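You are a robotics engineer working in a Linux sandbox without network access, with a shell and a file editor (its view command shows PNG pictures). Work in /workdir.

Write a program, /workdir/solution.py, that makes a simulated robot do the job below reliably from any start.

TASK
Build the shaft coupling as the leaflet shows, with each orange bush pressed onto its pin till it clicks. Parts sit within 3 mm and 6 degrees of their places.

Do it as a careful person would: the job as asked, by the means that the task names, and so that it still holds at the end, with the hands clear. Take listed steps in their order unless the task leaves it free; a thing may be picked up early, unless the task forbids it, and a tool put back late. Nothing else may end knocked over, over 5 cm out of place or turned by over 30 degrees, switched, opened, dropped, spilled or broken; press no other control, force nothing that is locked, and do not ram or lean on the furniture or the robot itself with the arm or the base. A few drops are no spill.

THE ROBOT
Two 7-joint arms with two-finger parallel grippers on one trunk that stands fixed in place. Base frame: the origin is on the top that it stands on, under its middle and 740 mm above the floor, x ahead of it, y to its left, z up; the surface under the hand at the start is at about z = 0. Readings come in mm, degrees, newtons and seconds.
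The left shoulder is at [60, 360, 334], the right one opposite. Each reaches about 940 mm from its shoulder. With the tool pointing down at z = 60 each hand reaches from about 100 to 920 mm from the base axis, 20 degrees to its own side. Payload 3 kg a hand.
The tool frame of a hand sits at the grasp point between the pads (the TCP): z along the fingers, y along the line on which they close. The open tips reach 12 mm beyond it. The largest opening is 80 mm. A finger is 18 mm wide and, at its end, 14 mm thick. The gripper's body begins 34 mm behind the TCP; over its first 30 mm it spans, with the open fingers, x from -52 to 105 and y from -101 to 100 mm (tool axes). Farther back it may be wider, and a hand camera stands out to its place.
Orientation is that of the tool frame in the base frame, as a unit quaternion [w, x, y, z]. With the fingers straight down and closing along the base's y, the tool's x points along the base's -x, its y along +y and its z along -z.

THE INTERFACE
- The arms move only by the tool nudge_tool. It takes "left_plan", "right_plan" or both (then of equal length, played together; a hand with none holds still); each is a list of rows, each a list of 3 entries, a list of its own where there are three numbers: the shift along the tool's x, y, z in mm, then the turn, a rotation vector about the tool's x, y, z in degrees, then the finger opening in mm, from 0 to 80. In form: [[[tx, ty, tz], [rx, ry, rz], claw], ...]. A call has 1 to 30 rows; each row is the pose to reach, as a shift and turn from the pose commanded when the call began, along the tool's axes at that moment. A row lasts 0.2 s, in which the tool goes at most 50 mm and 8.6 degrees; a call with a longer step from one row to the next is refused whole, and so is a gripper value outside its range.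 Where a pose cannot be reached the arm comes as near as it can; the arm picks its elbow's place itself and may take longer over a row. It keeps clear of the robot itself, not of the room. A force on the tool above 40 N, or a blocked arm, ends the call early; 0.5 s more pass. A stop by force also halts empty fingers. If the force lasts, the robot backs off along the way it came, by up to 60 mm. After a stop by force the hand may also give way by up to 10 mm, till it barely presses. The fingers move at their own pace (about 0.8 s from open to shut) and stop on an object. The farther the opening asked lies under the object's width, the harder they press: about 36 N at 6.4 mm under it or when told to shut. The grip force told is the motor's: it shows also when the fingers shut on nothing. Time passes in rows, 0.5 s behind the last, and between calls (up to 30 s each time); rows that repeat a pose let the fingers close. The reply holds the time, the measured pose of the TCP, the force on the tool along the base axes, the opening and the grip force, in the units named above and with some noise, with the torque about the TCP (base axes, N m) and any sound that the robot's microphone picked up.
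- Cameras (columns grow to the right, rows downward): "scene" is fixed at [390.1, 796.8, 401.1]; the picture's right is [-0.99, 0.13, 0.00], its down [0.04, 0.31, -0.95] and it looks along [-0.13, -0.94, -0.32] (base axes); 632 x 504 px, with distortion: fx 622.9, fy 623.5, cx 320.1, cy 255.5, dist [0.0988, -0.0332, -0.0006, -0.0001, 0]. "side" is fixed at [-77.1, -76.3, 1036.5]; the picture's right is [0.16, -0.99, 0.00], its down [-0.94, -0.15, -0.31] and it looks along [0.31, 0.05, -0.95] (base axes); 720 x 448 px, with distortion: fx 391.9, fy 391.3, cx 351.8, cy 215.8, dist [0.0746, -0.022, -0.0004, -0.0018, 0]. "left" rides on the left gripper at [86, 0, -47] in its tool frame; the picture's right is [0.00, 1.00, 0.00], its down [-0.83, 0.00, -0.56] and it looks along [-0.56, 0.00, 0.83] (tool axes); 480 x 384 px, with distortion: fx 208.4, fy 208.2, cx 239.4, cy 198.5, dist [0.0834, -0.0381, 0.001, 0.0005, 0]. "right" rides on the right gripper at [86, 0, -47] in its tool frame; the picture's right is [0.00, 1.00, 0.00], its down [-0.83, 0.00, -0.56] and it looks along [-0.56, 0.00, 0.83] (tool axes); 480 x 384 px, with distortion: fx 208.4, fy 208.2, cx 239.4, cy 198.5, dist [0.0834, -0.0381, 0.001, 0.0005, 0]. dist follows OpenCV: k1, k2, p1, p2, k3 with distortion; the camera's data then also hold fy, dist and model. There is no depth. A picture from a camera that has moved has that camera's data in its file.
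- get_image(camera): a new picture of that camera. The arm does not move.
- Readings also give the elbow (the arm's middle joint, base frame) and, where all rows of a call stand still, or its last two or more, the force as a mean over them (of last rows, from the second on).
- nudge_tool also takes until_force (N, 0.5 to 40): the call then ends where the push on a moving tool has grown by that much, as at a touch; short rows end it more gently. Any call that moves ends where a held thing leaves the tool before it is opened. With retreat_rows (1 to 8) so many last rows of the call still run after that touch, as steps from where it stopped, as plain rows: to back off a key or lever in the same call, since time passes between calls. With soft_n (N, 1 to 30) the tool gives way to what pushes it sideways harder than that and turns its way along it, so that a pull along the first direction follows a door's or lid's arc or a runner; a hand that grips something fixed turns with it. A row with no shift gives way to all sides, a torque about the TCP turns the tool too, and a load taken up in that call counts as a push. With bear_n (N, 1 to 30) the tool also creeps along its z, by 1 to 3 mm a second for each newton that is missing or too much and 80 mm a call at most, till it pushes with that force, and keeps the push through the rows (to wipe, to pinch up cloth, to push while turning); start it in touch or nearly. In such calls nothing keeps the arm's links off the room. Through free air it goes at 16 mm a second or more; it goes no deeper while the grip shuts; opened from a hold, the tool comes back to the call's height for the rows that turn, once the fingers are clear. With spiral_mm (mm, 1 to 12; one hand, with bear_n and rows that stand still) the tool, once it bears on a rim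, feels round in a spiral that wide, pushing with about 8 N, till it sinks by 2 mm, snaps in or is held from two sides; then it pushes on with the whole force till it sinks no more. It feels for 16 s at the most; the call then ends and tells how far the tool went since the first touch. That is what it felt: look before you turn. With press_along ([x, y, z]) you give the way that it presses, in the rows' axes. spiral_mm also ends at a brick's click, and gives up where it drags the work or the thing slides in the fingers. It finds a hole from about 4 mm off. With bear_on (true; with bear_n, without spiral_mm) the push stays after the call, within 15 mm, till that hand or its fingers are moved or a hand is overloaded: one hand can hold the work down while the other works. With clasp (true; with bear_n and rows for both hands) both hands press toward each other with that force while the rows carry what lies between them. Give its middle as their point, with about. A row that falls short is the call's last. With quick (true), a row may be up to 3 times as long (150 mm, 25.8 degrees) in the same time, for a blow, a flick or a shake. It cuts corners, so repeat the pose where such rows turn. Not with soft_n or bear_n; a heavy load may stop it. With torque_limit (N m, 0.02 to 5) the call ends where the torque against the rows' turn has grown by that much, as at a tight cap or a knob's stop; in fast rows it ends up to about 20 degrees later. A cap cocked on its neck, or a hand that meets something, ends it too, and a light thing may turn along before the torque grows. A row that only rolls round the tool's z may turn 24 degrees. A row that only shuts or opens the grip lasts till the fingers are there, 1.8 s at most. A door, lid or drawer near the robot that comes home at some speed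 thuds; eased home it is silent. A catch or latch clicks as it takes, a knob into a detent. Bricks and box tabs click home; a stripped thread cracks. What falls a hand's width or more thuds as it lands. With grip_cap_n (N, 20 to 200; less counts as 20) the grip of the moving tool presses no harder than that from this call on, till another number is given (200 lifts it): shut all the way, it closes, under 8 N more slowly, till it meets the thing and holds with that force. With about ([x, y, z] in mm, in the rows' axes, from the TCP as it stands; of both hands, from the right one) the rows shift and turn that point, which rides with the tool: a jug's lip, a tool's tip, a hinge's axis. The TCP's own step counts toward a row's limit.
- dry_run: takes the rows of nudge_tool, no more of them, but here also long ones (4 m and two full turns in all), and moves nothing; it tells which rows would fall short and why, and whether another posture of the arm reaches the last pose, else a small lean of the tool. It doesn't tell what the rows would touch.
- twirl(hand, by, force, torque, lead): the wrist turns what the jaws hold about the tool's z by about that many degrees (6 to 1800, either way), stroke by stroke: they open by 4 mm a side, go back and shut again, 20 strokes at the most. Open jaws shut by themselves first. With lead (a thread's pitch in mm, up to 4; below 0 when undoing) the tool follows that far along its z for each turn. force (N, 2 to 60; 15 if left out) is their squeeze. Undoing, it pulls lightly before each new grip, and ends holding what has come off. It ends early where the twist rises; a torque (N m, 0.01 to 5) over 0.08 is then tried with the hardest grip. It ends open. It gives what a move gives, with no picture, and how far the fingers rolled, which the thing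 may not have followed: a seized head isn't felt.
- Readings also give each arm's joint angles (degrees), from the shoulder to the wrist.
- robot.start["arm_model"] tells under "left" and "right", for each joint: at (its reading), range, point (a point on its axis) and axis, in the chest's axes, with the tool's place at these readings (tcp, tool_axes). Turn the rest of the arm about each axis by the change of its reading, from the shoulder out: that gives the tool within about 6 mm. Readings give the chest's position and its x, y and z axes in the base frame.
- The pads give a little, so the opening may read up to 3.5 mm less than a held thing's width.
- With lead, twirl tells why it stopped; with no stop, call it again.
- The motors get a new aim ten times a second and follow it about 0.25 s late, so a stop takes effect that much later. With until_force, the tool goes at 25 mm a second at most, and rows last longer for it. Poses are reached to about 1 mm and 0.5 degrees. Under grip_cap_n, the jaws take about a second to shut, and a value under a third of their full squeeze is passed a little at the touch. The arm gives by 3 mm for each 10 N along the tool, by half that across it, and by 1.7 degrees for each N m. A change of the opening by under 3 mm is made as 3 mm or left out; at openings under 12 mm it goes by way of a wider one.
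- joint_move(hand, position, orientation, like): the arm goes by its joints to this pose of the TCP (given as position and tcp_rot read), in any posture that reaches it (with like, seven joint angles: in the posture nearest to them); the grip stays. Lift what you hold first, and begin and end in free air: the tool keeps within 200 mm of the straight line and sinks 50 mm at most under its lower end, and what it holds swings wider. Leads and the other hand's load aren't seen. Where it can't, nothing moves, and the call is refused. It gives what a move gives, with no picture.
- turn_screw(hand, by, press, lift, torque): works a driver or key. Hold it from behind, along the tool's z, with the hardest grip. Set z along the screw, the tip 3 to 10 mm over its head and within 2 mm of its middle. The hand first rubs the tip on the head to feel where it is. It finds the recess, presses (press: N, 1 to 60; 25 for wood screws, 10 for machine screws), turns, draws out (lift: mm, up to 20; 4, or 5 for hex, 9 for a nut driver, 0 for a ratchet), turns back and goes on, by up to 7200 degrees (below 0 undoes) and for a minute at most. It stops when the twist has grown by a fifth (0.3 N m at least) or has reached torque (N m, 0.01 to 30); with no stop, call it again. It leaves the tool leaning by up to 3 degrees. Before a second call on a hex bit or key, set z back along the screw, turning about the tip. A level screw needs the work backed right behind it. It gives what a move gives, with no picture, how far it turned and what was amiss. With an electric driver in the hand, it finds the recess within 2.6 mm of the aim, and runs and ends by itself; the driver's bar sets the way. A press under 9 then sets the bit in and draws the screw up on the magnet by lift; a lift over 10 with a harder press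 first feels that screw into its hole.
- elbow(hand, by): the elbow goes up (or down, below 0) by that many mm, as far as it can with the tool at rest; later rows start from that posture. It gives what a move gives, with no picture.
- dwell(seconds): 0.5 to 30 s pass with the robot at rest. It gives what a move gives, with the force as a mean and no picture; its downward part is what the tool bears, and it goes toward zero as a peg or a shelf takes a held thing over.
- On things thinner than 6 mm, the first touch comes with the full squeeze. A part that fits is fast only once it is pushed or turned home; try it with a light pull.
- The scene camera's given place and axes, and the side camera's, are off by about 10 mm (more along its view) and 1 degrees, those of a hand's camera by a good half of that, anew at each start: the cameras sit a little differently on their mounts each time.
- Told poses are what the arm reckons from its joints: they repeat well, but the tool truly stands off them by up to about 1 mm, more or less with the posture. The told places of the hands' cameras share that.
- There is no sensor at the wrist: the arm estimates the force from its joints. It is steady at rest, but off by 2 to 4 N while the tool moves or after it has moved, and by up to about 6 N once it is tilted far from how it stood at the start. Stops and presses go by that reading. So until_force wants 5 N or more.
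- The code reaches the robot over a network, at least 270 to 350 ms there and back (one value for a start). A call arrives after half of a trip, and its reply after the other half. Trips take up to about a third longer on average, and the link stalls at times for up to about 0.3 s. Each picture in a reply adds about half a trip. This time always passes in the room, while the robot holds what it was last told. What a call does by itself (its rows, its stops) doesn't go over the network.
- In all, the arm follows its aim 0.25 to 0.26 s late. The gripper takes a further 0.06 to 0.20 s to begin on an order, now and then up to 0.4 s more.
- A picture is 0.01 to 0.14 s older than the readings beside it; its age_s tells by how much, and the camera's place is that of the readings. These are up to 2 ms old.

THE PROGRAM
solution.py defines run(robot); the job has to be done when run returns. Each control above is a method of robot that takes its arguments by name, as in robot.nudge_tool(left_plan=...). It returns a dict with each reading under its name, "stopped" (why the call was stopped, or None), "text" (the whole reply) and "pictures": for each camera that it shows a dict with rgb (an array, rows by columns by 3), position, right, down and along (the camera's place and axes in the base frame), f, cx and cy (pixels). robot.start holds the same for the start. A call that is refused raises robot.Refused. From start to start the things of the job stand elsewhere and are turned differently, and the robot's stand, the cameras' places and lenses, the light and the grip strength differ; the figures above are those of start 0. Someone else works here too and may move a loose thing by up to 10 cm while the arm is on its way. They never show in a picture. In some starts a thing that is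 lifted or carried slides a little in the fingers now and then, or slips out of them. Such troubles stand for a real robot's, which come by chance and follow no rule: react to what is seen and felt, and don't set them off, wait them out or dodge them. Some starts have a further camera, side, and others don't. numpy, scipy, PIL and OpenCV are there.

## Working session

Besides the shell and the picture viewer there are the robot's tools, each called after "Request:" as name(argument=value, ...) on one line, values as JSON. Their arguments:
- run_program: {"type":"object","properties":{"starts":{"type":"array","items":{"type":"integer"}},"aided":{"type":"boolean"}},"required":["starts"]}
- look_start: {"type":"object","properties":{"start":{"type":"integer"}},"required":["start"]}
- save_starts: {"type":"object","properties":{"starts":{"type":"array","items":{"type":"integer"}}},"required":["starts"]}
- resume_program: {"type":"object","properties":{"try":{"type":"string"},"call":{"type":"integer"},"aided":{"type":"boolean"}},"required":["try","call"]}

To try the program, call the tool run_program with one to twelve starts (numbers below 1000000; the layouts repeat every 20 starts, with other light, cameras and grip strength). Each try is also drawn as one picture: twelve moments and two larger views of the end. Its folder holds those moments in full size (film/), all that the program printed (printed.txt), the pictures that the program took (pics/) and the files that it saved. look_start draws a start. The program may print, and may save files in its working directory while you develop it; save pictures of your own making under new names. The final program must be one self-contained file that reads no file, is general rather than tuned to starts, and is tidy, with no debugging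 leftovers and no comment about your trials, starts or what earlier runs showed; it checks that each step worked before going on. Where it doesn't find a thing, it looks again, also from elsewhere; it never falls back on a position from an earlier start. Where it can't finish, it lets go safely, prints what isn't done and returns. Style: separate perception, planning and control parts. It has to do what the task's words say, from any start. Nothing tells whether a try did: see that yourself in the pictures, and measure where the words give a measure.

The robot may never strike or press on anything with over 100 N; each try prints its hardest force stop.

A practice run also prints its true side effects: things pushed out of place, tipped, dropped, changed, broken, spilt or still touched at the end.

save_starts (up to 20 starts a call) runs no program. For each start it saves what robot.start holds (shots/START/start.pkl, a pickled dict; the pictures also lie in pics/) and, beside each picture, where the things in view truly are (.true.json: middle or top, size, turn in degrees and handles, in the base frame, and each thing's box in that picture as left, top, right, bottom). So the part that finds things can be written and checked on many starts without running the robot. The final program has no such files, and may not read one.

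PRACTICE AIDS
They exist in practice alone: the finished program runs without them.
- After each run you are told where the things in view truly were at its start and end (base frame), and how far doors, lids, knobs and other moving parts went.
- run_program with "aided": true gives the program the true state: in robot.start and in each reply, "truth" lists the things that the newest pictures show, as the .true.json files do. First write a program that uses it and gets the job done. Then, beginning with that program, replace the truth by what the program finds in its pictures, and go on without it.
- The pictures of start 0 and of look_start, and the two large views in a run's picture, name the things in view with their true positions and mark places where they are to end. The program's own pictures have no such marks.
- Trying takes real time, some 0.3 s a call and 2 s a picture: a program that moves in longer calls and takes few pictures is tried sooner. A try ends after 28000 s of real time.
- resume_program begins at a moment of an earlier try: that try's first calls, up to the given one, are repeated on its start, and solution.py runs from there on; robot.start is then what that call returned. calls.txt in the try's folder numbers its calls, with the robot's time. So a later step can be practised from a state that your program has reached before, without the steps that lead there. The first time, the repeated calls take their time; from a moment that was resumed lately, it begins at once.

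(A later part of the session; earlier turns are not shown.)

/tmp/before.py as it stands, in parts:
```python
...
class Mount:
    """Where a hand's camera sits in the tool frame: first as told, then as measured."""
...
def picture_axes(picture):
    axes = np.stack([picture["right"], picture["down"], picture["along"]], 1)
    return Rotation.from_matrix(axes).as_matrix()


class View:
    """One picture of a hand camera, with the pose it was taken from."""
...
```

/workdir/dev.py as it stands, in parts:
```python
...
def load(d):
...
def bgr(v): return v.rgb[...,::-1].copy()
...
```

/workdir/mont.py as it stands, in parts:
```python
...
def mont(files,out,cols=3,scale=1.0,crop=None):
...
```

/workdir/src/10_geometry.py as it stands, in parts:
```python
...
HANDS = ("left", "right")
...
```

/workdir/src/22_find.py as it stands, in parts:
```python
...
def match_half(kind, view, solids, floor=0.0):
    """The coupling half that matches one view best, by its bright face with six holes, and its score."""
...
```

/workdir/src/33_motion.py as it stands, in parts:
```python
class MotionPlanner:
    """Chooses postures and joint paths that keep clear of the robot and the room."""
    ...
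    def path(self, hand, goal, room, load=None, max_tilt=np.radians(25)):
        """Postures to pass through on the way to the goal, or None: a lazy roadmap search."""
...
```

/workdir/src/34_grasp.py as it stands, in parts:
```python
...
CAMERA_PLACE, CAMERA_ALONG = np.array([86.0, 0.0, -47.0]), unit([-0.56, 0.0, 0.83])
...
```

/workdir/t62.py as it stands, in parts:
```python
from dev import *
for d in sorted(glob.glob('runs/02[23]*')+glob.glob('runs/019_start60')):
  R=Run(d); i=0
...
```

Request:
run_program(starts=[1000,2021,3042,4063,5085,6106,7128,8149,9171,10193,11215,12238])

```text
start 1000: the program ran to its end; ended at 280 s after 147 calls; force stops 0; side effects: none; picture: runs/024_start1000/film.png
truly, at the start (base frame, mm): brass distance ring middle [381.0, -46.0, 4.0], turned -140.0 degrees; drive pin middle [361.0, 282.0, 24.0], turned -99.0 degrees; drive pin middle [408.0, 149.0, 20.0], turned 140.0 degrees; drive pin middle [151.0, -27.0, 20.0], turned -126.0 degrees; drive pin middle [437.0, -115.0, 20.0], turned 49.0 degrees; drive pin middle [373.0, 46.0, 20.0], turned -40.0 degrees; drive pin middle [173.0, 252.0, 20.0], turned -97.0 degrees; upper coupling half middle [410.0, -331.0, 22.0], turned 99.0 degrees; line-up bar middle [328.0, 99.0, 47.0], turned 53.0 degrees; orange bush middle [105.0, -228.0, 9.0], turned -23.0 degrees; orange bush middle [363.0, -240.0, 9.0], turned 167.0 degrees; orange bush middle [276.0, -246.0, 9.0], turned -78.0 degrees; orange bush middle [440.0, 3.0, 9.0], turned -106.0 degrees; orange bush middle [178.0, -278.0, 9.0], turned -89.0 degrees; orange bush middle [233.0, -184.0, 9.0], turned 179.0 degrees; leaflet middle [589.0, -35.0, 133.0], turned -95.0 degrees
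truly, at the end (base frame, mm): brass distance ring middle [381.0, -46.0, 4.0], turned -140.0 degrees; drive pin middle [361.0, 282.0, 24.0], turned -99.0 degrees; drive pin middle [408.0, 149.0, 20.0], turned 140.0 degrees; drive pin middle [151.0, -27.0, 20.0], turned -126.0 degrees; drive pin middle [437.0, -115.0, 20.0], turned 49.0 degrees; drive pin middle [373.0, 46.0, 20.0], turned -40.0 degrees; drive pin middle [173.0, 252.0, 20.0], turned -97.0 degrees; upper coupling half middle [410.0, -331.0, 22.0], turned 99.0 degrees; line-up bar middle [328.0, 99.0, 47.0], turned 53.0 degrees; orange bush middle [105.0, -228.0, 9.0], turned -23.0 degrees; orange bush middle [363.0, -240.0, 9.0], turned 167.0 degrees; orange bush middle [276.0, -246.0, 9.0], turned -78.0 degrees; orange bush middle [440.0, 3.0, 9.0], turned -106.0 degrees; orange bush middle [178.0, -278.0, 9.0], turned -89.0 degrees; orange bush middle [233.0, -184.0, 9.0], turned 179.0 degrees
Setback: the lower half does not show clearly from close by.
Setback: the lower half does not show clearly from close by.
Setback: the lower half does not show clearly from close by.
Stopped: the lower half and the leaflet could not both be made out.
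Not done: 1 x ring not fitted, 6 x pin not fitted, 6 x bush not fitted, 1 x upper half not fitted, 1 x bar not fitted.

start 2021: the program ran to its end; ended at 823 s after 397 calls; force stops 0; side effects: none; picture: runs/024_start2021/film.png
truly, at the start (base frame, mm): brass distance ring middle [489.0, -12.0, 4.0], turned -47.0 degrees; drive pin middle [432.0, -18.0, 20.0], turned -9.0 degrees; drive pin middle [442.0, 161.0, 20.0], turned 118.0 degrees; drive pin middle [441.0, 77.0, 20.0], turned -122.0 degrees; drive pin middle [582.0, 373.0, 20.0], turned -63.0 degrees; drive pin middle [511.0, 146.0, 20.0], turned -176.0 degrees; drive pin middle [405.0, 271.0, 20.0], turned 82.0 degrees; upper coupling half middle [442.0, -311.0, 22.0], turned -144.0 degrees; line-up bar middle [361.0, 166.0, 47.0], turned 19.0 degrees; orange bush middle [360.0, -176.0, 9.0], turned -102.0 degrees; orange bush middle [235.0, 153.0, 9.0], turned 47.0 degrees; orange bush middle [242.0, -84.0, 9.0], turned 55.0 degrees; orange bush middle [136.0, 41.0, 9.0], turned -52.0 degrees; orange bush middle [217.0, 27.0, 9.0], turned 122.0 degrees; orange bush middle [283.0, -78.0, 9.0], turned -111.0 degrees; leaflet middle [646.0, 96.0, 133.0], turned -89.0 degrees
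truly, at the end (base frame, mm): brass distance ring middle [331.0, 60.0, 54.0], turned -3.0 degrees; drive pin middle [361.0, 78.0, 55.0], turned -25.0 degrees; drive pin middle [301.0, 43.0, 55.0], turned -62.0 degrees; drive pin middle [331.0, 26.0, 55.0], turned -2.0 degrees; drive pin middle [331.0, 96.0, 55.0], turned 120.0 degrees; drive pin middle [301.0, 78.0, 55.0], turned 121.0 degrees; drive pin middle [361.0, 43.0, 55.0], turned 8.0 degrees; upper coupling half middle [331.0, 60.0, 80.0], turned -151.0 degrees; line-up bar middle [331.0, 60.0, 74.0], turned 95.0 degrees; orange bush middle [301.0, 78.0, 66.0], turned -86.0 degrees; orange bush middle [361.0, 78.0, 66.0], turned -118.0 degrees; orange bush middle [301.0, 43.0, 66.0], turned 99.0 degrees; orange bush middle [331.0, 96.0, 66.0], turned 38.0 degrees; orange bush middle [331.0, 26.0, 66.0], turned 167.0 degrees; orange bush middle [361.0, 43.0, 66.0], turned -138.0 degrees; brown box lid flap middle [265.0, -904.0, 2.0], turned to 0.0 degrees (shut 90.0, open 0.0)
truly, parts that move: brown box lid flap turns from 90 (shut) to 0 (open) degrees: 0 at the start, 0 to 0 on the way, 0 at the end
The coupling is built.

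start 3042: the program ran to its end; ended at 281 s after 146 calls; force stops 0; side effects: none; picture: runs/024_start3042/film.png
truly, at the start (base frame, mm): brass distance ring middle [270.0, -186.0, 4.0], turned -40.0 degrees; drive pin middle [432.0, 42.0, 20.0], turned -162.0 degrees; drive pin middle [450.0, -112.0, 20.0], turned -83.0 degrees; drive pin middle [260.0, 259.0, 20.0], turned -43.0 degrees; drive pin middle [122.0, -63.0, 20.0], turned 145.0 degrees; drive pin middle [354.0, 40.0, 20.0], turned 144.0 degrees; drive pin middle [368.0, 228.0, 20.0], turned -173.0 degrees; upper coupling half middle [202.0, -448.0, 22.0], turned 105.0 degrees; line-up bar middle [541.0, 217.0, 47.0], turned 91.0 degrees; orange bush middle [183.0, -64.0, 9.0], turned 177.0 degrees; orange bush middle [391.0, -338.0, 9.0], turned 105.0 degrees; orange bush middle [473.0, -394.0, 9.0], turned -133.0 degrees; orange bush middle [409.0, -129.0, 9.0], turned 33.0 degrees; orange bush middle [191.0, -326.0, 9.0], turned -61.0 degrees; orange bush middle [459.0, -268.0, 9.0], turned 0.0 degrees; leaflet middle [641.0, -182.0, 133.0], turned -89.0 degrees
truly, at the end (base frame, mm): brass distance ring middle [270.0, -186.0, 4.0], turned -40.0 degrees; drive pin middle [432.0, 42.0, 20.0], turned -162.0 degrees; drive pin middle [450.0, -112.0, 20.0], turned -83.0 degrees; drive pin middle [260.0, 259.0, 20.0], turned -43.0 degrees; drive pin middle [122.0, -63.0, 20.0], turned 145.0 degrees; drive pin middle [354.0, 40.0, 20.0], turned 144.0 degrees; drive pin middle [368.0, 228.0, 20.0], turned -173.0 degrees; upper coupling half middle [202.0, -448.0, 22.0], turned 105.0 degrees; line-up bar middle [541.0, 217.0, 47.0], turned 91.0 degrees; orange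 bush middle [183.0, -64.0, 9.0], turned 177.0 degrees; orange bush middle [391.0, -338.0, 9.0], turned 105.0 degrees; orange bush middle [473.0, -394.0, 9.0], turned -133.0 degrees; orange bush middle [409.0, -129.0, 9.0], turned 33.0 degrees; orange bush middle [191.0, -326.0, 9.0], turned -61.0 degrees; orange bush middle [459.0, -268.0, 9.0], turned 0.0 degrees; yellow tray middle [295.0, 900.0, 13.0], turned -93.0 degrees
Setback: the lower half does not show clearly from close by.
Setback: the lower half does not show clearly from close by.
Setback: the lower half does not show clearly from close by.
Stopped: the lower half and the leaflet could not both be made out.
Not done: 1 x ring not fitted, 6 x pin not fitted, 6 x bush not fitted, 1 x upper half not fitted, 1 x bar not fitted.

start 4063: the program ran to its end; ended at 207 s after 115 calls; force stops 0; side effects: none; picture: runs/024_start4063/film.png
truly, at the start (base frame, mm): brass distance ring middle [315.0, 192.0, 4.0], turned -107.0 degrees; drive pin middle [214.0, 370.0, 20.0], turned 46.0 degrees; drive pin middle [275.0, 380.0, 20.0], turned 168.0 degrees; drive pin middle [220.0, -126.0, 20.0], turned 70.0 degrees; drive pin middle [138.0, 194.0, 20.0], turned -157.0 degrees; drive pin middle [87.0, 36.0, 20.0], turned 61.0 degrees; drive pin middle [371.0, 37.0, 20.0], turned 112.0 degrees; upper coupling half middle [356.0, -305.0, 22.0], turned 144.0 degrees; line-up bar middle [501.0, 304.0, 47.0], turned -70.0 degrees; orange bush middle [178.0, -106.0, 9.0], turned -86.0 degrees; orange bush middle [130.0, -26.0, 9.0], turned 164.0 degrees; orange bush middle [158.0, 112.0, 9.0], turned -38.0 degrees; orange bush middle [113.0, 151.0, 9.0], turned -15.0 degrees;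 orange bush middle [231.0, 90.0, 9.0], turned -71.0 degrees; orange bush middle [165.0, -330.0, 9.0], turned 143.0 degrees; leaflet middle [507.0, 4.0, 133.0], turned -90.0 degrees
truly, at the end (base frame, mm): brass distance ring middle [315.0, 192.0, 4.0], turned -107.0 degrees; drive pin middle [214.0, 370.0, 20.0], turned 46.0 degrees; drive pin middle [275.0, 380.0, 20.0], turned 168.0 degrees; drive pin middle [220.0, -126.0, 20.0], turned 70.0 degrees; drive pin middle [138.0, 194.0, 20.0], turned -157.0 degrees; drive pin middle [87.0, 36.0, 20.0], turned 61.0 degrees; drive pin middle [371.0, 37.0, 20.0], turned 112.0 degrees; upper coupling half middle [356.0, -305.0, 22.0], turned 144.0 degrees; line-up bar middle [501.0, 304.0, 47.0], turned -70.0 degrees; orange bush middle [178.0, -106.0, 9.0], turned -86.0 degrees; orange bush middle [130.0, -26.0, 9.0], turned 164.0 degrees; orange bush middle [158.0, 112.0, 9.0], turned -38.0 degrees; orange bush middle [113.0, 151.0, 9.0], turned -15.0 degrees; orange bush middle [231.0, 90.0, 9.0], turned -71.0 degrees; orange bush middle [165.0, -330.0, 9.0], turned 143.0 degrees
Setback: the lower half does not show clearly from close by.
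Setback: the lower half does not show clearly from close by.
Setback: the lower half does not show clearly from close by.
Stopped: the lower half and the leaflet could not both be made out.
Not done: 1 x ring not fitted, 6 x pin not fitted, 6 x bush not fitted, 1 x upper half not fitted, 1 x bar not fitted.

start 5085: the program ran to its end; ended at 844 s after 420 calls; force stops 0; side effects: none; picture: runs/024_start5085/film.png
truly, at the start (base frame, mm): brass distance ring middle [342.0, 407.0, 4.0], turned -78.0 degrees; drive pin middle [429.0, 133.0, 20.0], turned -20.0 degrees; drive pin middle [336.0, 406.0, 20.0], turned 172.0 degrees; drive pin middle [339.0, -122.0, 20.0], turned 150.0 degrees; drive pin middle [229.0, 125.0, 20.0], turned 81.0 degrees; drive pin middle [431.0, 375.0, 20.0], turned 8.0 degrees; drive pin middle [472.0, 197.0, 20.0], turned -164.0 degrees; upper coupling half middle [361.0, -314.0, 22.0], turned 154.0 degrees; line-up bar middle [558.0, 324.0, 47.0], turned -131.0 degrees; orange bush middle [434.0, -63.0, 9.0], turned 137.0 degrees; orange bush middle [238.0, -93.0, 9.0], turned 93.0 degrees; orange bush middle [341.0, -75.0, 9.0], turned 122.0 degrees; orange bush middle [244.0, -348.0, 9.0], turned -53.0 degrees; orange bush middle [427.0, 93.0, 9.0], turned 101.0 degrees; orange bush middle [203.0, -36.0, 9.0], turned -69.0 degrees; leaflet middle [618.0, -22.0, 133.0], turned -85.0 degrees
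truly, at the end (base frame, mm): brass distance ring middle [331.0, 9.0, 54.0], turned 91.0 degrees; drive pin middle [330.0, 44.0, 55.0], turned -142.0 degrees; drive pin middle [361.0, -7.0, 55.0], turned -156.0 degrees; drive pin middle [361.0, 27.0, 55.0], turned -161.0 degrees; drive pin middle [331.0, -25.0, 55.0], turned 154.0 degrees; drive pin middle [300.0, 27.0, 55.0], turned -95.0 degrees; drive pin middle [300.0, -8.0, 55.0], turned 26.0 degrees; upper coupling half middle [331.0, 10.0, 80.0], turned -149.0 degrees; line-up bar middle [331.0, 10.0, 74.0], turned 67.0 degrees; orange bush middle [300.0, 27.0, 66.0], turned -41.0 degrees; orange bush middle [331.0, -25.0, 66.0], turned -178.0 degrees; orange bush middle [330.0, 44.0, 66.0], turned -149.0 degrees; orange bush middle [361.0, -7.0, 66.0], turned -143.0 degrees; orange bush middle [361.0, 27.0, 66.0], turned -29.0 degrees; orange bush middle [300.0, -8.0, 66.0], turned -29.0 degrees
The coupling is built.

start 6106: the program ran to its end; ended at 869 s after 411 calls; force stops 0; side effects: none; picture: runs/024_start6106/film.png
truly, at the start (base frame, mm): brass distance ring middle [237.0, 141.0, 4.0], turned -9.0 degrees; drive pin middle [314.0, 452.0, 20.0], turned -76.0 degrees; drive pin middle [60.0, 172.0, 20.0], turned -7.0 degrees; drive pin middle [281.0, -73.0, 20.0], turned -138.0 degrees; drive pin middle [153.0, 176.0, 20.0], turned 69.0 degrees; drive pin middle [380.0, 235.0, 20.0], turned -81.0 degrees; drive pin middle [454.0, -84.0, 20.0], turned 153.0 degrees; upper coupling half middle [316.0, -178.0, 22.0], turned -166.0 degrees; line-up bar middle [478.0, 134.0, 47.0], turned -105.0 degrees; orange bush middle [149.0, 50.0, 9.0], turned -151.0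 degrees; orange bush middle [194.0, 53.0, 9.0], turned -126.0 degrees; orange bush middle [309.0, 5.0, 9.0], turned 101.0 degrees; orange bush middle [238.0, 54.0, 9.0], turned -163.0 degrees; orange bush middle [412.0, -12.0, 9.0], turned 61.0 degrees; orange bush middle [188.0, -89.0, 9.0], turned -139.0 degrees; leaflet middle [623.0, 96.0, 133.0], turned -91.0 degrees
truly, at the end (base frame, mm): brass distance ring middle [331.0, 110.0, 54.0], turned -10.0 degrees; drive pin middle [361.0, 128.0, 55.0], turned 60.0 degrees; drive pin middle [331.0, 76.0, 55.0], turned 143.0 degrees; drive pin middle [361.0, 93.0, 55.0], turned -154.0 degrees; drive pin middle [301.0, 128.0, 55.0], turned 98.0 degrees; drive pin middle [331.0, 146.0, 55.0], turned 174.0 degrees; drive pin middle [301.0, 93.0, 55.0], turned 171.0 degrees; upper coupling half middle [331.0, 111.0, 80.0], turned -150.0 degrees; line-up bar middle [331.0, 111.0, 74.0], turned -119.0 degrees; orange bush middle [301.0, 128.0, 66.0], turned 179.0 degrees; orange bush middle [331.0, 146.0, 66.0], turned -21.0 degrees; orange bush middle [361.0, 93.0, 66.0], turned 85.0 degrees; orange bush middle [301.0, 93.0, 66.0], turned -89.0 degrees; orange bush middle [331.0, 76.0, 66.0], turned -14.0 degrees; orange bush middle [361.0, 128.0, 66.0], turned -94.0 degrees; brown box lid flap middle [265.0, -854.0, 2.0], turned to 0.0 degrees (shut 90.0, open 0.0)
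truly, parts that move: brown box lid flap turns from 90 (shut) to 0 (open) degrees: 0 at the start, 0 to 0 on the way, 0 at the end
The coupling is built.

start 7128: the program ran to its end; ended at 204 s after 114 calls; force stops 0; side effects: none; picture: runs/024_start7128/film.png
truly, at the start (base frame, mm): brass distance ring middle [422.0, 44.0, 4.0], turned -94.0 degrees; drive pin middle [479.0, 63.0, 20.0], turned -155.0 degrees; drive pin middle [567.0, 302.0, 20.0], turned -169.0 degrees; drive pin middle [446.0, 108.0, 20.0], turned 167.0 degrees; drive pin middle [182.0, 88.0, 20.0], turned -76.0 degrees; drive pin middle [197.0, 229.0, 20.0], turned 5.0 degrees; drive pin middle [393.0, 151.0, 20.0], turned -50.0 degrees; upper coupling half middle [379.0, -274.0, 22.0], turned 104.0 degrees; line-up bar middle [423.0, 220.0, 47.0], turned -8.0 degrees; orange bush middle [62.0, -185.0, 9.0], turned 154.0 degrees; orange bush middle [207.0, 0.0, 9.0], turned -173.0 degrees; orange bush middle [476.0, -32.0, 9.0], turned -159.0 degrees; orange bush middle [433.0, -67.0, 9.0], turned 100.0 degrees; orange bush middle [215.0, -228.0, 9.0], turned -115.0 degrees; orange bush middle [482.0, -117.0, 9.0], turned 149.0 degrees; leaflet middle [635.0, 54.0, 133.0], turned -90.0 degrees
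truly, at the end (base frame, mm): brass distance ring middle [422.0, 44.0, 4.0], turned -94.0 degrees; drive pin middle [479.0, 63.0, 20.0], turned -155.0 degrees; drive pin middle [567.0, 302.0, 20.0], turned -169.0 degrees; drive pin middle [446.0, 108.0, 20.0], turned 167.0 degrees; drive pin middle [182.0, 88.0, 20.0], turned -76.0 degrees; drive pin middle [197.0, 229.0, 20.0], turned 5.0 degrees; drive pin middle [393.0, 151.0, 20.0], turned -50.0 degrees; upper coupling half middle [379.0, -274.0, 22.0], turned 104.0 degrees; line-up bar middle [423.0, 220.0, 47.0], turned -8.0 degrees; orange bush middle [62.0, -185.0, 9.0], turned 154.0 degrees; orange bush middle [207.0, 0.0, 9.0], turned -173.0 degrees; orange bush middle [476.0, -32.0, 9.0], turned -159.0 degrees; orange bush middle [433.0, -67.0, 9.0], turned 100.0 degrees; orange bush middle [215.0, -228.0, 9.0], turned -115.0 degrees; orange bush middle [482.0, -117.0, 9.0], turned 149.0 degrees
Setback: the lower half does not show clearly from close by.
Setback: the lower half does not show clearly from close by.
Setback: the lower half does not show clearly from close by.
Stopped: the lower half and the leaflet could not both be made out.
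Not done: 1 x ring not fitted, 6 x pin not fitted, 6 x bush not fitted, 1 x upper half not fitted, 1 x bar not fitted.

start 8149: the program ran to its end; ended at 816 s after 407 calls; force stops 0; side effects: none; picture: runs/024_start8149/film.png
truly, at the start (base frame, mm): brass distance ring middle [245.0, 105.0, 4.0], turned 118.0 degrees; drive pin middle [212.0, 52.0, 20.0], turned 100.0 degrees; drive pin middle [364.0, 207.0, 20.0], turned 87.0 degrees; drive pin middle [355.0, 80.0, 20.0], turned -104.0 degrees; drive pin middle [482.0, 124.0, 20.0], turned -140.0 degrees; drive pin middle [481.0, 254.0, 20.0], turned 74.0 degrees; drive pin middle [473.0, 180.0, 20.0], turned -7.0 degrees; upper coupling half middle [180.0, -75.0, 22.0], turned 75.0 degrees; line-up bar middle [145.0, 29.0, 47.0], turned -55.0 degrees; orange bush middle [325.0, -166.0, 9.0], turned -78.0 degrees; orange bush middle [228.0, -280.0, 9.0], turned -122.0 degrees; orange bush middle [438.0, -316.0, 9.0], turned -39.0 degrees; orange bush middle [400.0, -120.0, 9.0], turned 80.0 degrees; orange bush middle [376.0, -189.0, 9.0], turned -18.0 degrees; orange bush middle [462.0, 2.0, 9.0], turned 62.0 degrees; leaflet middle [644.0, -103.0, 133.0], turned -87.0 degrees
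truly, at the end (base frame, mm): brass distance ring middle [331.0, -40.0, 54.0], turned 73.0 degrees; drive pin middle [361.0, -23.0, 55.0], turned 84.0 degrees; drive pin middle [331.0, -75.0, 55.0], turned 176.0 degrees; drive pin middle [301.0, -58.0, 55.0], turned -105.0 degrees; drive pin middle [301.0, -23.0, 55.0], turned 68.0 degrees; drive pin middle [331.0, -5.0, 55.0], turned 135.0 degrees; drive pin middle [361.0, -58.0, 55.0], turned 37.0 degrees; upper coupling half middle [331.0, -40.0, 80.0], turned 90.0 degrees; line-up bar middle [331.0, -40.0, 74.0], turned -40.0 degrees; orange bush middle [331.0, -75.0, 66.0], turned -17.0 degrees; orange bush middle [361.0, -23.0, 66.0], turned -32.0 degrees; orange bush middle [331.0, -5.0, 66.0], turned 114.0 degrees; orange bush middle [301.0, -23.0, 66.0], turned -162.0 degrees; orange bush middle [301.0, -58.0, 66.0], turned 11.0 degrees; orange bush middle [361.0, -58.0, 66.0], turned 150.0 degrees
Setback: the bench has changed near the pin.
The coupling is built.

start 9171: the program ran to its end; ended at 851 s after 399 calls; force stops 0; side effects: none; picture: runs/024_start9171/film.png
truly, at the start (base frame, mm): brass distance ring middle [402.0, -92.0, 4.0], turned 3.0 degrees; drive pin middle [505.0, 268.0, 20.0], turned -69.0 degrees; drive pin middle [482.0, 193.0, 20.0], turned -67.0 degrees; drive pin middle [133.0, 177.0, 20.0], turned -45.0 degrees; drive pin middle [419.0, 165.0, 20.0], turned 29.0 degrees; drive pin middle [329.0, 137.0, 20.0], turned -72.0 degrees; drive pin middle [172.0, 16.0, 20.0], turned -80.0 degrees; upper coupling half middle [150.0, -178.0, 22.0], turned -116.0 degrees; line-up bar middle [479.0, 395.0, 47.0], turned -11.0 degrees; orange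 bush middle [305.0, -145.0, 9.0], turned -76.0 degrees; orange bush middle [218.0, 20.0, 9.0], turned 113.0 degrees; orange bush middle [276.0, -72.0, 9.0], turned 105.0 degrees; orange bush middle [482.0, 6.0, 9.0], turned -29.0 degrees; orange bush middle [246.0, -30.0, 9.0], turned -106.0 degrees; orange bush middle [419.0, -286.0, 9.0], turned -28.0 degrees; leaflet middle [650.0, 95.0, 133.0], turned -89.0 degrees
truly, at the end (base frame, mm): brass distance ring middle [331.0, 9.0, 54.0], turned 18.0 degrees; drive pin middle [331.0, 44.0, 55.0], turned -24.0 degrees; drive pin middle [301.0, -8.0, 55.0], turned -8.0 degrees; drive pin middle [361.0, -8.0, 55.0], turned -16.0 degrees; drive pin middle [331.0, -26.0, 55.0], turned -105.0 degrees; drive pin middle [300.0, 26.0, 55.0], turned 77.0 degrees; drive pin middle [361.0, 27.0, 55.0], turned -3.0 degrees; upper coupling half middle [330.0, 9.0, 80.0], turned 30.0 degrees; line-up bar middle [330.0, 9.0, 74.0], turned -85.0 degrees; orange bush middle [331.0, -26.0, 66.0], turned -120.0 degrees; orange bush middle [300.0, 26.0, 66.0], turned 99.0 degrees; orange bush middle [301.0, -8.0, 66.0], turned 150.0 degrees; orange bush middle [361.0, 27.0, 66.0], turned 17.0 degrees; orange bush middle [331.0, 44.0, 66.0], turned 89.0 degrees; orange bush middle [361.0, -8.0, 66.0], turned -147.0 degrees
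The coupling is built.

start 10193: the program ran to its end; ended at 1017 s after 487 calls; force stops 0; side effects: none; picture: runs/024_start10193/film.png
truly, at the start (base frame, mm): brass distance ring middle [235.0, 147.0, 4.0], turned 173.0 degrees; drive pin middle [293.0, 120.0, 20.0], turned -175.0 degrees; drive pin middle [500.0, 186.0, 20.0], turned -119.0 degrees; drive pin middle [159.0, -47.0, 20.0], turned 62.0 degrees; drive pin middle [244.0, 83.0, 20.0], turned -137.0 degrees; drive pin middle [178.0, 189.0, 20.0], turned -82.0 degrees; drive pin middle [432.0, 189.0, 20.0], turned -149.0 degrees; upper coupling half middle [331.0, -348.0, 22.0], turned 29.0 degrees; line-up bar middle [102.0, 39.0, 47.0], turned -16.0 degrees; orange bush middle [417.0, -69.0, 9.0], turned -162.0 degrees; orange bush middle [153.0, -224.0, 9.0], turned -5.0 degrees; orange bush middle [254.0, -112.0, 9.0], turned -116.0 degrees; orange bush middle [334.0, -105.0, 9.0], turned 63.0 degrees; orange bush middle [195.0, -92.0, 9.0], turned 60.0 degrees; orange bush middle [316.0, -195.0, 9.0], turned 112.0 degrees; leaflet middle [649.0, -35.0, 133.0], turned -92.0 degrees
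truly, at the end (base frame, mm): brass distance ring middle [330.0, 10.0, 54.0], turned 141.0 degrees; drive pin middle [299.0, -7.0, 55.0], turned -26.0 degrees; drive pin middle [300.0, 28.0, 55.0], turned -121.0 degrees; drive pin middle [361.0, 27.0, 55.0], turned 91.0 degrees; drive pin middle [329.0, -25.0, 55.0], turned 132.0 degrees; drive pin middle [360.0, -8.0, 55.0], turned 169.0 degrees; drive pin middle [331.0, 45.0, 55.0], turned 149.0 degrees; upper coupling half middle [330.0, 10.0, 80.0], turned -151.0 degrees; line-up bar middle [330.0, 10.0, 74.0], turned 148.0 degrees; orange bush middle [360.0, -8.0, 66.0], turned 77.0 degrees; orange bush middle [331.0, 45.0, 66.0], turned -51.0 degrees; orange bush middle [361.0, 27.0, 66.0], turned -160.0 degrees; orange bush middle [299.0, -7.0, 66.0], turned 47.0 degrees; orange bush middle [329.0, -25.0, 66.0], turned 13.0 degrees; orange bush middle [300.0, 28.0, 66.0], turned -145.0 degrees
Setback: the pin slipped out of the hand.
Setback: the pin is not where it seemed.
The coupling is built.

start 11215: the program ran to its end; ended at 867 s after 419 calls; force stops 0; side effects: none; picture: runs/024_start11215/film.png
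truly, at the start (base frame, mm): brass distance ring middle [340.0, 229.0, 4.0], turned -156.0 degrees; drive pin middle [475.0, 456.0, 20.0], turned -124.0 degrees; drive pin middle [301.0, -101.0, 20.0], turned -113.0 degrees; drive pin middle [293.0, 469.0, 20.0], turned 94.0 degrees; drive pin middle [425.0, 318.0, 20.0], turned 101.0 degrees; drive pin middle [205.0, 69.0, 20.0], turned -176.0 degrees; drive pin middle [164.0, 183.0, 20.0], turned -120.0 degrees; upper coupling half middle [408.0, -140.0, 22.0], turned 63.0 degrees; line-up bar middle [439.0, 208.0, 47.0], turned 118.0 degrees; orange bush middle [274.0, -44.0, 9.0], turned 42.0 degrees; orange bush middle [284.0, 10.0, 9.0], turned 177.0 degrees; orange bush middle [340.0, 19.0, 9.0], turned 119.0 degrees; orange bush middle [148.0, -203.0, 9.0], turned -110.0 degrees; orange bush middle [287.0, -179.0, 9.0], turned -165.0 degrees; orange bush middle [83.0, -68.0, 9.0], turned -110.0 degrees; leaflet middle [618.0, 121.0, 133.0], turned -95.0 degrees
truly, at the end (base frame, mm): brass distance ring middle [331.0, 110.0, 54.0], turned -157.0 degrees; drive pin middle [361.0, 92.0, 55.0], turned 144.0 degrees; drive pin middle [331.0, 75.0, 55.0], turned 171.0 degrees; drive pin middle [301.0, 127.0, 55.0], turned 49.0 degrees; drive pin middle [331.0, 145.0, 55.0], turned 130.0 degrees; drive pin middle [361.0, 127.0, 55.0], turned -179.0 degrees; drive pin middle [301.0, 92.0, 55.0], turned -44.0 degrees; upper coupling half middle [331.0, 109.0, 80.0], turned 150.0 degrees; line-up bar middle [331.0, 109.0, 74.0], turned 149.0 degrees; orange bush middle [361.0, 92.0, 66.0], turned 13.0 degrees; orange bush middle [301.0, 92.0, 66.0], turned 179.0 degrees; orange bush middle [301.0, 127.0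, 66.0], turned 150.0 degrees; orange bush middle [331.0, 75.0, 66.0], turned -169.0 degrees; orange bush middle [361.0, 127.0, 66.0], turned -104.0 degrees; orange bush middle [331.0, 145.0, 66.0], turned -50.0 degrees; brown box lid flap middle [265.0, -854.0, 2.0], turned to 0.0 degrees (shut 90.0, open 0.0)
truly, parts that move: brown box lid flap turns from 90 (shut) to 0 (open) degrees: 0 at the start, 0 to 0 on the way, 0 at the end
The coupling is built.

start 12238: the program ran to its end; ended at 1278 s after 568 calls; force stops 0; side effects: none; picture: runs/024_start12238/film.png
truly, at the start (base frame, mm): brass distance ring middle [131.0, 242.0, 4.0], turned -123.0 degrees; drive pin middle [455.0, 20.0, 20.0], turned -29.0 degrees; drive pin middle [416.0, 211.0, 9.0], turned 0.0 degrees; drive pin middle [266.0, -66.0, 20.0], turned 91.0 degrees; drive pin middle [414.0, 104.0, 20.0], turned -136.0 degrees; drive pin middle [247.0, 101.0, 20.0], turned 156.0 degrees; drive pin middle [446.0, -25.0, 20.0], turned 146.0 degrees; upper coupling half middle [318.0, -392.0, 22.0], turned 67.0 degrees; line-up bar middle [394.0, 153.0, 47.0], turned 68.0 degrees; orange bush middle [392.0, -208.0, 9.0], turned 174.0 degrees; orange bush middle [399.0, -72.0, 9.0], turned -116.0 degrees; orange bush middle [215.0, -98.0, 9.0], turned 138.0 degrees; orange bush middle [475.0, 123.0, 9.0], turned 110.0 degrees; orange bush middle [274.0, -160.0, 9.0], turned -179.0 degrees; orange bush middle [346.0, -257.0, 9.0], turned -58.0 degrees; leaflet middle [644.0, 43.0, 133.0], turned -87.0 degrees
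truly, at the end (base frame, mm): brass distance ring middle [330.0, 10.0, 54.0], turned -18.0 degrees; drive pin middle [361.0, -7.0, 55.0], turned 1.0 degrees; drive pin middle [330.0, 45.0, 55.0], turned 15.0 degrees; drive pin middle [331.0, -25.0, 55.0], turned 15.0 degrees; drive pin middle [300.0, -8.0, 55.0], turned 62.0 degrees; drive pin middle [300.0, 27.0, 55.0], turned -83.0 degrees; drive pin middle [360.0, 28.0, 55.0], turned 131.0 degrees; upper coupling half middle [330.0, 10.0, 80.0], turned -29.0 degrees; line-up bar middle [330.0, 10.0, 74.0], turned 127.0 degrees; orange bush middle [300.0, -8.0, 66.0], turned 174.0 degrees; orange bush middle [360.0, 28.0, 66.0], turned -58.0 degrees; orange bush middle [331.0, -25.0, 66.0], turned 92.0 degrees; orange bush middle [300.0, 27.0, 66.0], turned 96.0 degrees; orange bush middle [330.0, 45.0, 66.0], turned 130.0 degrees; orange bush middle [361.0, -7.0, 66.0], turned -117.0 degrees
Setback: the pin slipped out of the hand.
Setback: the pin is not where it seemed.
Setback: the bush slipped out of the hand.
The coupling is built.
```

```bash
cd /workdir && ls runs/024_start1000 runs/024_start1000/pics | head -30; sed -n 1,60p runs/024_start1000/calls.txt | cut -c1-120 | grep -n image | head -30; cat runs/024_start1000/pics/$(ls runs/024_start1000/pics | grep json | sed -n 16p); cat mont.py
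```

```text
runs/024_start1000:
calls.txt
film
film.png
pics
printed.txt
solution.py

runs/024_start1000/pics:
000_left.json
000_left.png
000_right.json
000_right.png
000_scene.json
000_scene.png
000_side.json
000_side.png
006_left.json
006_left.png
010_left.json
010_left.png
012_left.json
012_left.png
015_left.json
015_left.png
017_left.json
017_left.png
020_left.json
020_left.png
024_right.json
5:5 9.6 s get_image
8:8 14.4 s get_image
10:10 17.4 s get_image
12:12 20.9 s get_image
14:14 23.3 s get_image
16:16 26.4 s get_image
19:19 34.0 s get_image
22:22 38.0 s get_image
24:24 41.0 s get_image
26:26 44.7 s get_image
28:28 47.1 s get_image
30:30 51.2 s get_image
32:32 55.3 s get_image
34:34 60.8 s get_image
36:36 65.2 s get_image
38:38 69.6 s get_image
44:44 81.7 s get_image
46:46 84.9 s get_image
48:48 89.3 s get_image
50:50 94.5 s get_image
54:54 102.5 s get_image
56:56 105.5 s get_image
58:58 108.5 s get_image
60:60 112.1 s get_image
{"position": [370.3, -169.9, 314.2], "right": [0.0003, 1.0, -0.004], "down": [0.9975, 0.0, 0.0712], "along": [0.0712, -0.004, -0.9975], "f": 208.4, "cx": 239.4, "cy": 198.5, "fy": 208.2, "dist": [0.0834, -0.0381, 0.001, 0.0005, 0], "model": "radial", "age_s": 0.028}import cv2,sys,numpy as np,os
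def mont(files,out,cols=3,scale=1.0,crop=None):
    ims=[]
    for f in files:
        im=cv2.imread(f) if isinstance(f,str) else f
        if crop: im=im[crop[1]:crop[3],crop[0]:crop[2]]
        im=cv2.resize(im,None,fx=scale,fy=scale,interpolation=cv2.INTER_CUBIC)
        if isinstance(f,str): cv2.putText(im,os.path.basename(f)[:-4],(3,14),0,0.5,(0,255,255),1)
        ims.append(im)
    h=max(i.shape[0] for i in ims); w=max(i.shape[1] for i in ims)
    ims=[cv2.copyMakeBorder(i,0,h-i.shape[0],0,w-i.shape[1],0) for i in ims]
    while len(ims)%cols: ims.append(np.zeros_like(ims[0]))
    cv2.imwrite(out,np.vstack([np.hstack(ims[i:i+cols]) for i in range(0,len(ims),cols)]))
if __name__=='__main__':
    mont(sys.argv[4:],sys.argv[1],int(sys.argv[2]),float(sys.argv[3]))
```

```bash
cd /workdir && cat > t63.py <<'EOF'
from dev import *
import json,os
def pics(d):
    """Views of an unlogged try, with told mounts."""
    st=None; V=[]; M={}
    for f in sorted(glob.glob(d+'/pics/*.json')):
        h=os.path.basename(f)[4:-5]
        if h not in HANDS: continue
        pic=json.load(open(f)); pic['rgb']=cv2.imread(f[:-4]+'png')[...,::-1].copy()
        A=np.array([[0,-.83,-.56],[1,0,0],[0,-.56,.83]]); A=Rotation.from_matrix(A).as_matrix()
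        rot=picture_axes(pic)@A.T; place=np.array(pic['position'])-rot@CAMERA_PLACE
        M.setdefault(h,Mount(pic,place,rot)); v=View(pic,M[h],place,20.); v.rgb=pic['rgb']; v.hand=h; v.name=os.path.basename(f)[:-5]; V.append(v)
    return V[2:]
if __name__=='__main__':
  mp=MotionPlanner(pickle.load(open('shots/0/start.pkl','rb'))); ims=[]
  for s in (1000,3042,4063,7128):
    V=pics('runs/024_start%d'%s)[:20]; out=[]; close=[]
    for v in V:
        sc,p=match_half('lower half',v,mp.fixed); out.append('%s%d:%.2f'%(v.hand[0],v.place[2],sc))
        if v.place[2]<130: close.append((v,p,sc))
    print(s,*out)
    for v,p,sc in close[-3:]:
        im=bgr(v); ims.append(im)
  mont(ims,'v/a.png',3,0.9)
EOF
python t63.py
```

```text
1000 l230:0.00 l300:0.00 l231:0.00 l230:0.00 l230:0.00 l231:1.00 r230:0.49 r300:0.31 r230:0.00 r230:0.59 r229:1.00 r230:1.00 r190:1.00 r125:1.00 r125:1.00 r125:1.00 l190:1.00 l126:0.00 l126:0.00 l126:0.00
3042 r230:0.00 r299:0.93 r229:0.00 r229:0.00 r228:0.89 r229:1.00 l230:0.00 l300:0.00 l230:0.00 l230:0.00 l230:0.00 l230:1.00 l191:1.00 l126:1.00 l126:0.99 l126:1.00 r189:1.00 r124:0.00 r124:0.00 r124:0.00
4063 r230:0.50 r300:0.43 r230:0.00 r230:0.38 r230:1.00 r230:1.00 l230:0.00 l300:0.00 l230:0.00 l230:0.00 l231:1.00 l230:1.00 l190:1.00 l126:0.00 l125:0.00 l126:0.00 r270:0.59 r300:1.00 r270:0.00 r270:0.56
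7128 r230:0.60 r300:0.39 r230:0.00 r230:0.00 r230:0.00 r230:1.00 l230:0.00 l301:0.00 l230:0.00 l230:0.00 l230:0.00 l231:1.00 l191:1.00 l126:0.00 l126:0.00 l125:1.00 r270:0.58 r300:1.00 r270:0.00 r270:0.59
```

View /workdir/v/a.png

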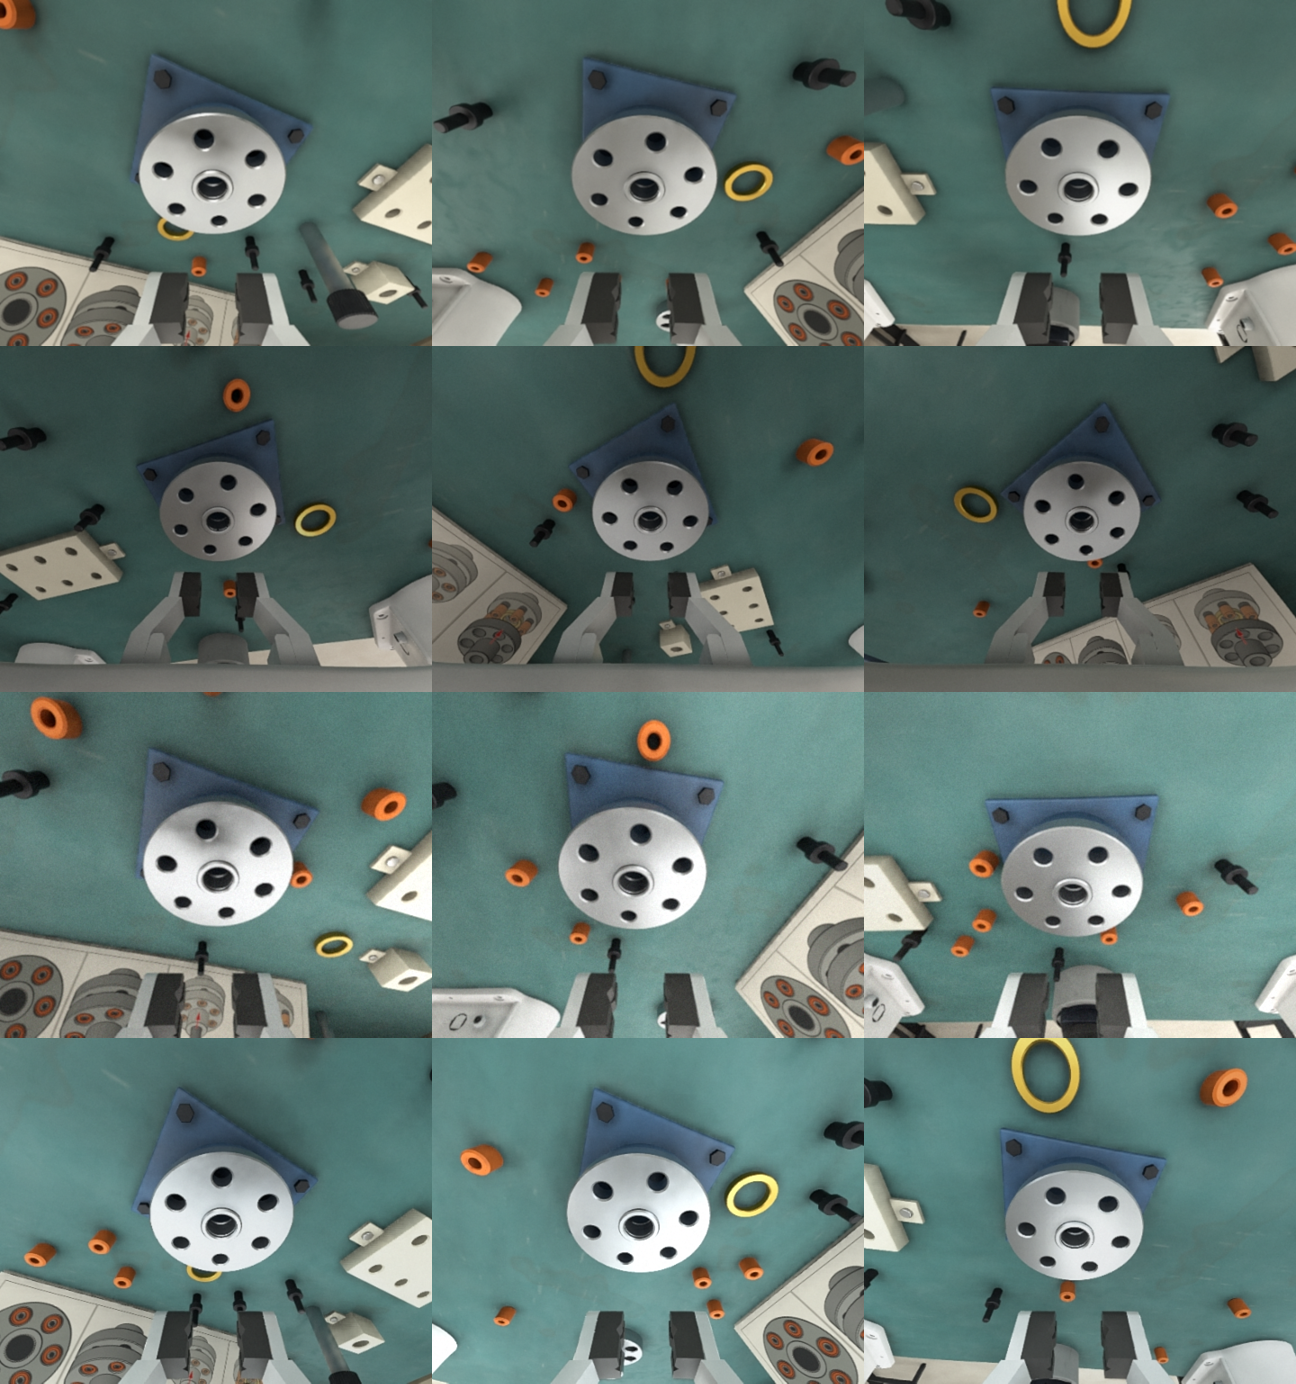

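```bash
cd /workdir && cat > t64.py <<'EOF'
from t63 import *
mp=MotionPlanner(pickle.load(open('shots/0/start.pkl','rb'))); ims=[]
for s in (1000,3042,4063,7128,2021,5085):
    V=[v for v in pics('runs/024_start%d'%s)[:20] if v.place[2]<130]
    for v in V[-1:]+V[:1]:
        res=[(fl,)+match_half('lower half',v,mp.fixed,fl) for fl in (-16,-8,0,8,16)]
        print(s,v.name,[(fl,round(sc,2),p and p.place.round(1).tolist()) for fl,sc,p in res])
for d in sorted(glob.glob('runs/02[23]*')):
    R=Run(d); print(d[5:],[ (R.M[h].offset-CAMERA_PLACE).round(1).tolist() for h in HANDS], [(R.V[[e['hand'] for e in R.V].index(h)]['rot'].T@(np.array(R.V[[e['hand'] for e in R.V].index(h)]['pic']['position'])-R.V[[e['hand'] for e in R.V].index(h)]['place'])-R.M[h].offset).round(1).tolist() for h in HANDS])
EOF
python t64.py
```

```text
1000 064_left [(-16, 0.0, None), (-8, 0.0, None), (0, 0.0, None), (8, np.float64(1.0), [286.5, -39.1, 18.7]), (16, np.float64(1.0), [286.4, -39.1, 18.7])]
1000 043_right [(-16, 0.0, None), (-8, 0.0, None), (0, np.float64(1.0), [282.2, -41.3, 10.2]), (8, np.float64(1.0), [282.2, -41.3, 10.2]), (16, np.float64(1.0), [282.2, -41.3, 10.2])]
3042 066_right [(-16, np.float64(1.0), [332.5, -90.1, -15.3]), (-8, np.float64(1.0), [332.5, -90.1, -15.3]), (0, 0.0, None), (8, 0.0, None), (16, 0.0, None)]
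3042 045_left [(-16, np.float64(1.0), [324.2, -87.0, -0.9]), (-8, np.float64(1.0), [324.3, -87.0, -1.0]), (0, np.float64(1.0), [324.3, -87.0, -1.0]), (8, np.float64(1.0), [324.2, -87.0, -0.9]), (16, 0.0, None)]
4063 050_left [(-16, 0.0, None), (-8, 0.0, None), (0, 0.0, None), (8, np.float64(1.0), [234.9, 13.2, 20.1]), (16, np.float64(1.0), [234.9, 13.2, 20.1])]
4063 045_left [(-16, 0.0, None), (-8, 0.0, None), (0, 0.0, None), (8, np.float64(1.0), [228.5, 5.8, 20.1]), (16, np.float64(1.0), [228.5, 5.8, 20.2])]
7128 049_left [(-16, 0.0, None), (-8, 0.0, None), (0, np.float64(1.0), [332.3, 10.8, 17.1]), (8, np.float64(1.0), [332.3, 10.7, 17.1]), (16, np.float64(1.0), [332.3, 10.7, 17.1])]
7128 044_left [(-16, 0.0, None), (-8, 0.0, None), (0, 0.0, None), (8, np.float64(1.0), [328.6, 7.9, 17.1]), (16, np.float64(1.0), [328.6, 7.9, 17.0])]
2021 065_right [(-16, 0.0, None), (-8, np.float64(1.0), [324.8, 56.7, 6.2]), (0, np.float64(1.0), [324.8, 56.7, 6.2]), (8, np.float64(1.0), [324.8, 56.7, 6.1]), (16, np.float64(1.0), [324.8, 56.7, 6.2])]
2021 043_left [(-16, 0.0, None), (-8, np.float64(1.0), [334.7, 67.0, 5.3]), (0, np.float64(1.0), [334.8, 67.0, 5.2]), (8, np.float64(1.0), [334.8, 67.1, 5.2]), (16, 0.0, None)]
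5085 065_right [(-16, np.float64(1.0), [333.6, 11.8, -3.6]), (-8, np.float64(1.0), [333.6, 11.7, -3.7]), (0, np.float64(1.0), [333.6, 11.8, -3.7]), (8, np.float64(1.0), [333.5, 11.8, -3.6]), (16, 0.0, None)]
5085 043_left [(-16, 0.0, None), (-8, np.float64(1.0), [328.1, 12.6, 2.9]), (0, np.float64(1.0), [328.1, 12.7, 2.9]), (8, np.float64(1.0), [328.1, 12.6, 2.9]), (16, 0.0, None)]
022_start101 [[4.8, -1.5, -12.9], [1.4, -0.1, -8.0]] [[-5.0, 2.1, 12.2], [-1.7, 0.9, 7.5]]
022_start103 [[-10.2, 2.9, 1.6], [2.8, 1.0, -7.9]] [[10.9, -2.5, -1.9], [-2.7, -1.1, 8.1]]
022_start106 [[-5.5, 2.8, 0.8], [3.3, 0.6, -3.9]] [[5.9, -3.3, -1.8], [-4.1, 0.4, 2.9]]
022_start107 [[-8.9, -3.8, 1.6], [-5.9, -4.6, 2.6]] [[9.4, 3.7, -2.2], [5.7, 3.8, -2.9]]
022_start108 [[-3.1, 2.9, 7.5], [-2.8, 1.4, 6.8]] [[2.7, -2.1, -9.0], [2.9, -0.5, -7.0]]
022_start109 [[10.1, -0.4, -7.3], [4.9, 4.3, 0.7]] [[-10.0, 0.4, 6.7], [-6.0, -3.0, -2.2]]
022_start111 [[-3.7, 6.5, 10.8], [-1.2, 0.4, 2.9]] [[3.5, -7.1, -11.6], [0.7, -0.8, -4.0]]
022_start112 [[-1.6, -0.0, 0.9], [-5.2, -3.4, 2.3]] [[1.6, 0.9, -2.1], [5.0, 4.1, -2.3]]
022_start113 [[0.5, 2.1, -6.9], [-6.5, -0.8, 8.5]] [[-0.2, -1.6, 5.9], [6.8, 0.9, -8.1]]
022_start114 [[0.3, 4.9, 0.1], [-5.8, -1.4, 8.1]] [[-0.3, -4.3, -0.9], [6.1, 1.9, -8.0]]
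022_start115 [[-3.4, 5.1, 8.1], [-4.3, -0.3, -7.3]] [[4.0, -4.7, -9.2], [5.5, 0.6, 7.8]]
022_start117 [[-3.4, -3.1, -1.6], [-0.3, 3.0, 2.7]] [[3.3, 3.0, 0.7], [0.2, -2.0, -3.2]]
023_start120 [[0.6, 3.3, 7.0], [-6.4, 2.3, -4.2]] [[-0.7, -3.7, -7.5], [7.0, -2.5, 4.7]]
023_start121 [[-5.6, 3.8, 8.9], [-0.4, 1.6, 3.9]] [[5.3, -3.2, -10.4], [0.7, -0.1, -4.3]]
023_start122 [[-5.5, -4.9, 6.3], [-4.4, 1.5, 5.8]] [[5.7, 4.4, -7.0], [3.6, -1.4, -6.3]]
023_start123 [[-1.7, -2.6, -6.8], [1.0, -0.7, 8.3]] [[1.6, 3.0, 6.2], [-0.9, 1.5, -8.2]]
023_start124 [[0.5, -2.4, 2.3], [-6.2, 3.3, 5.5]] [[-0.5, 2.5, -3.2], [6.3, -2.9, -5.5]]
023_start125 [[-1.8, -2.9, -2.1], [-2.3, -1.3, -0.7]] [[2.4, 2.9, 1.6], [2.3, 0.7, 0.3]]
023_start127 [[-0.7, -0.5, 5.5], [-10.7, -7.0, 5.6]] [[0.7, 0.6, -6.7], [10.3, 7.6, -5.7]]
023_start130 [[-4.6, 2.7, 4.3], [-7.0, 4.6, 7.4]] [[4.4, -3.2, -4.9], [6.4, -4.5, -8.0]]
023_start134 [[-3.6, 3.9, 3.0], [1.4, -8.0, -12.4]] [[3.8, -3.9, -3.2], [-1.1, 8.2, 12.7]]
023_start136 [[2.6, 1.6, -3.2], [-0.0, 0.6, 2.5]] [[-2.2, -1.0, 2.2], [0.8, -0.8, -2.7]]
023_start138 [[-7.1, 7.0, 3.7], [-3.7, -3.9, 6.2]] [[7.7, -6.9, -4.2], [3.2, 2.6, -6.3]]
023_start139 [[-4.4, 5.3, 9.5], [3.7, -3.1, 12.4]] [[4.3, -5.2, -10.2], [-3.7, 4.2, -12.6]]
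```

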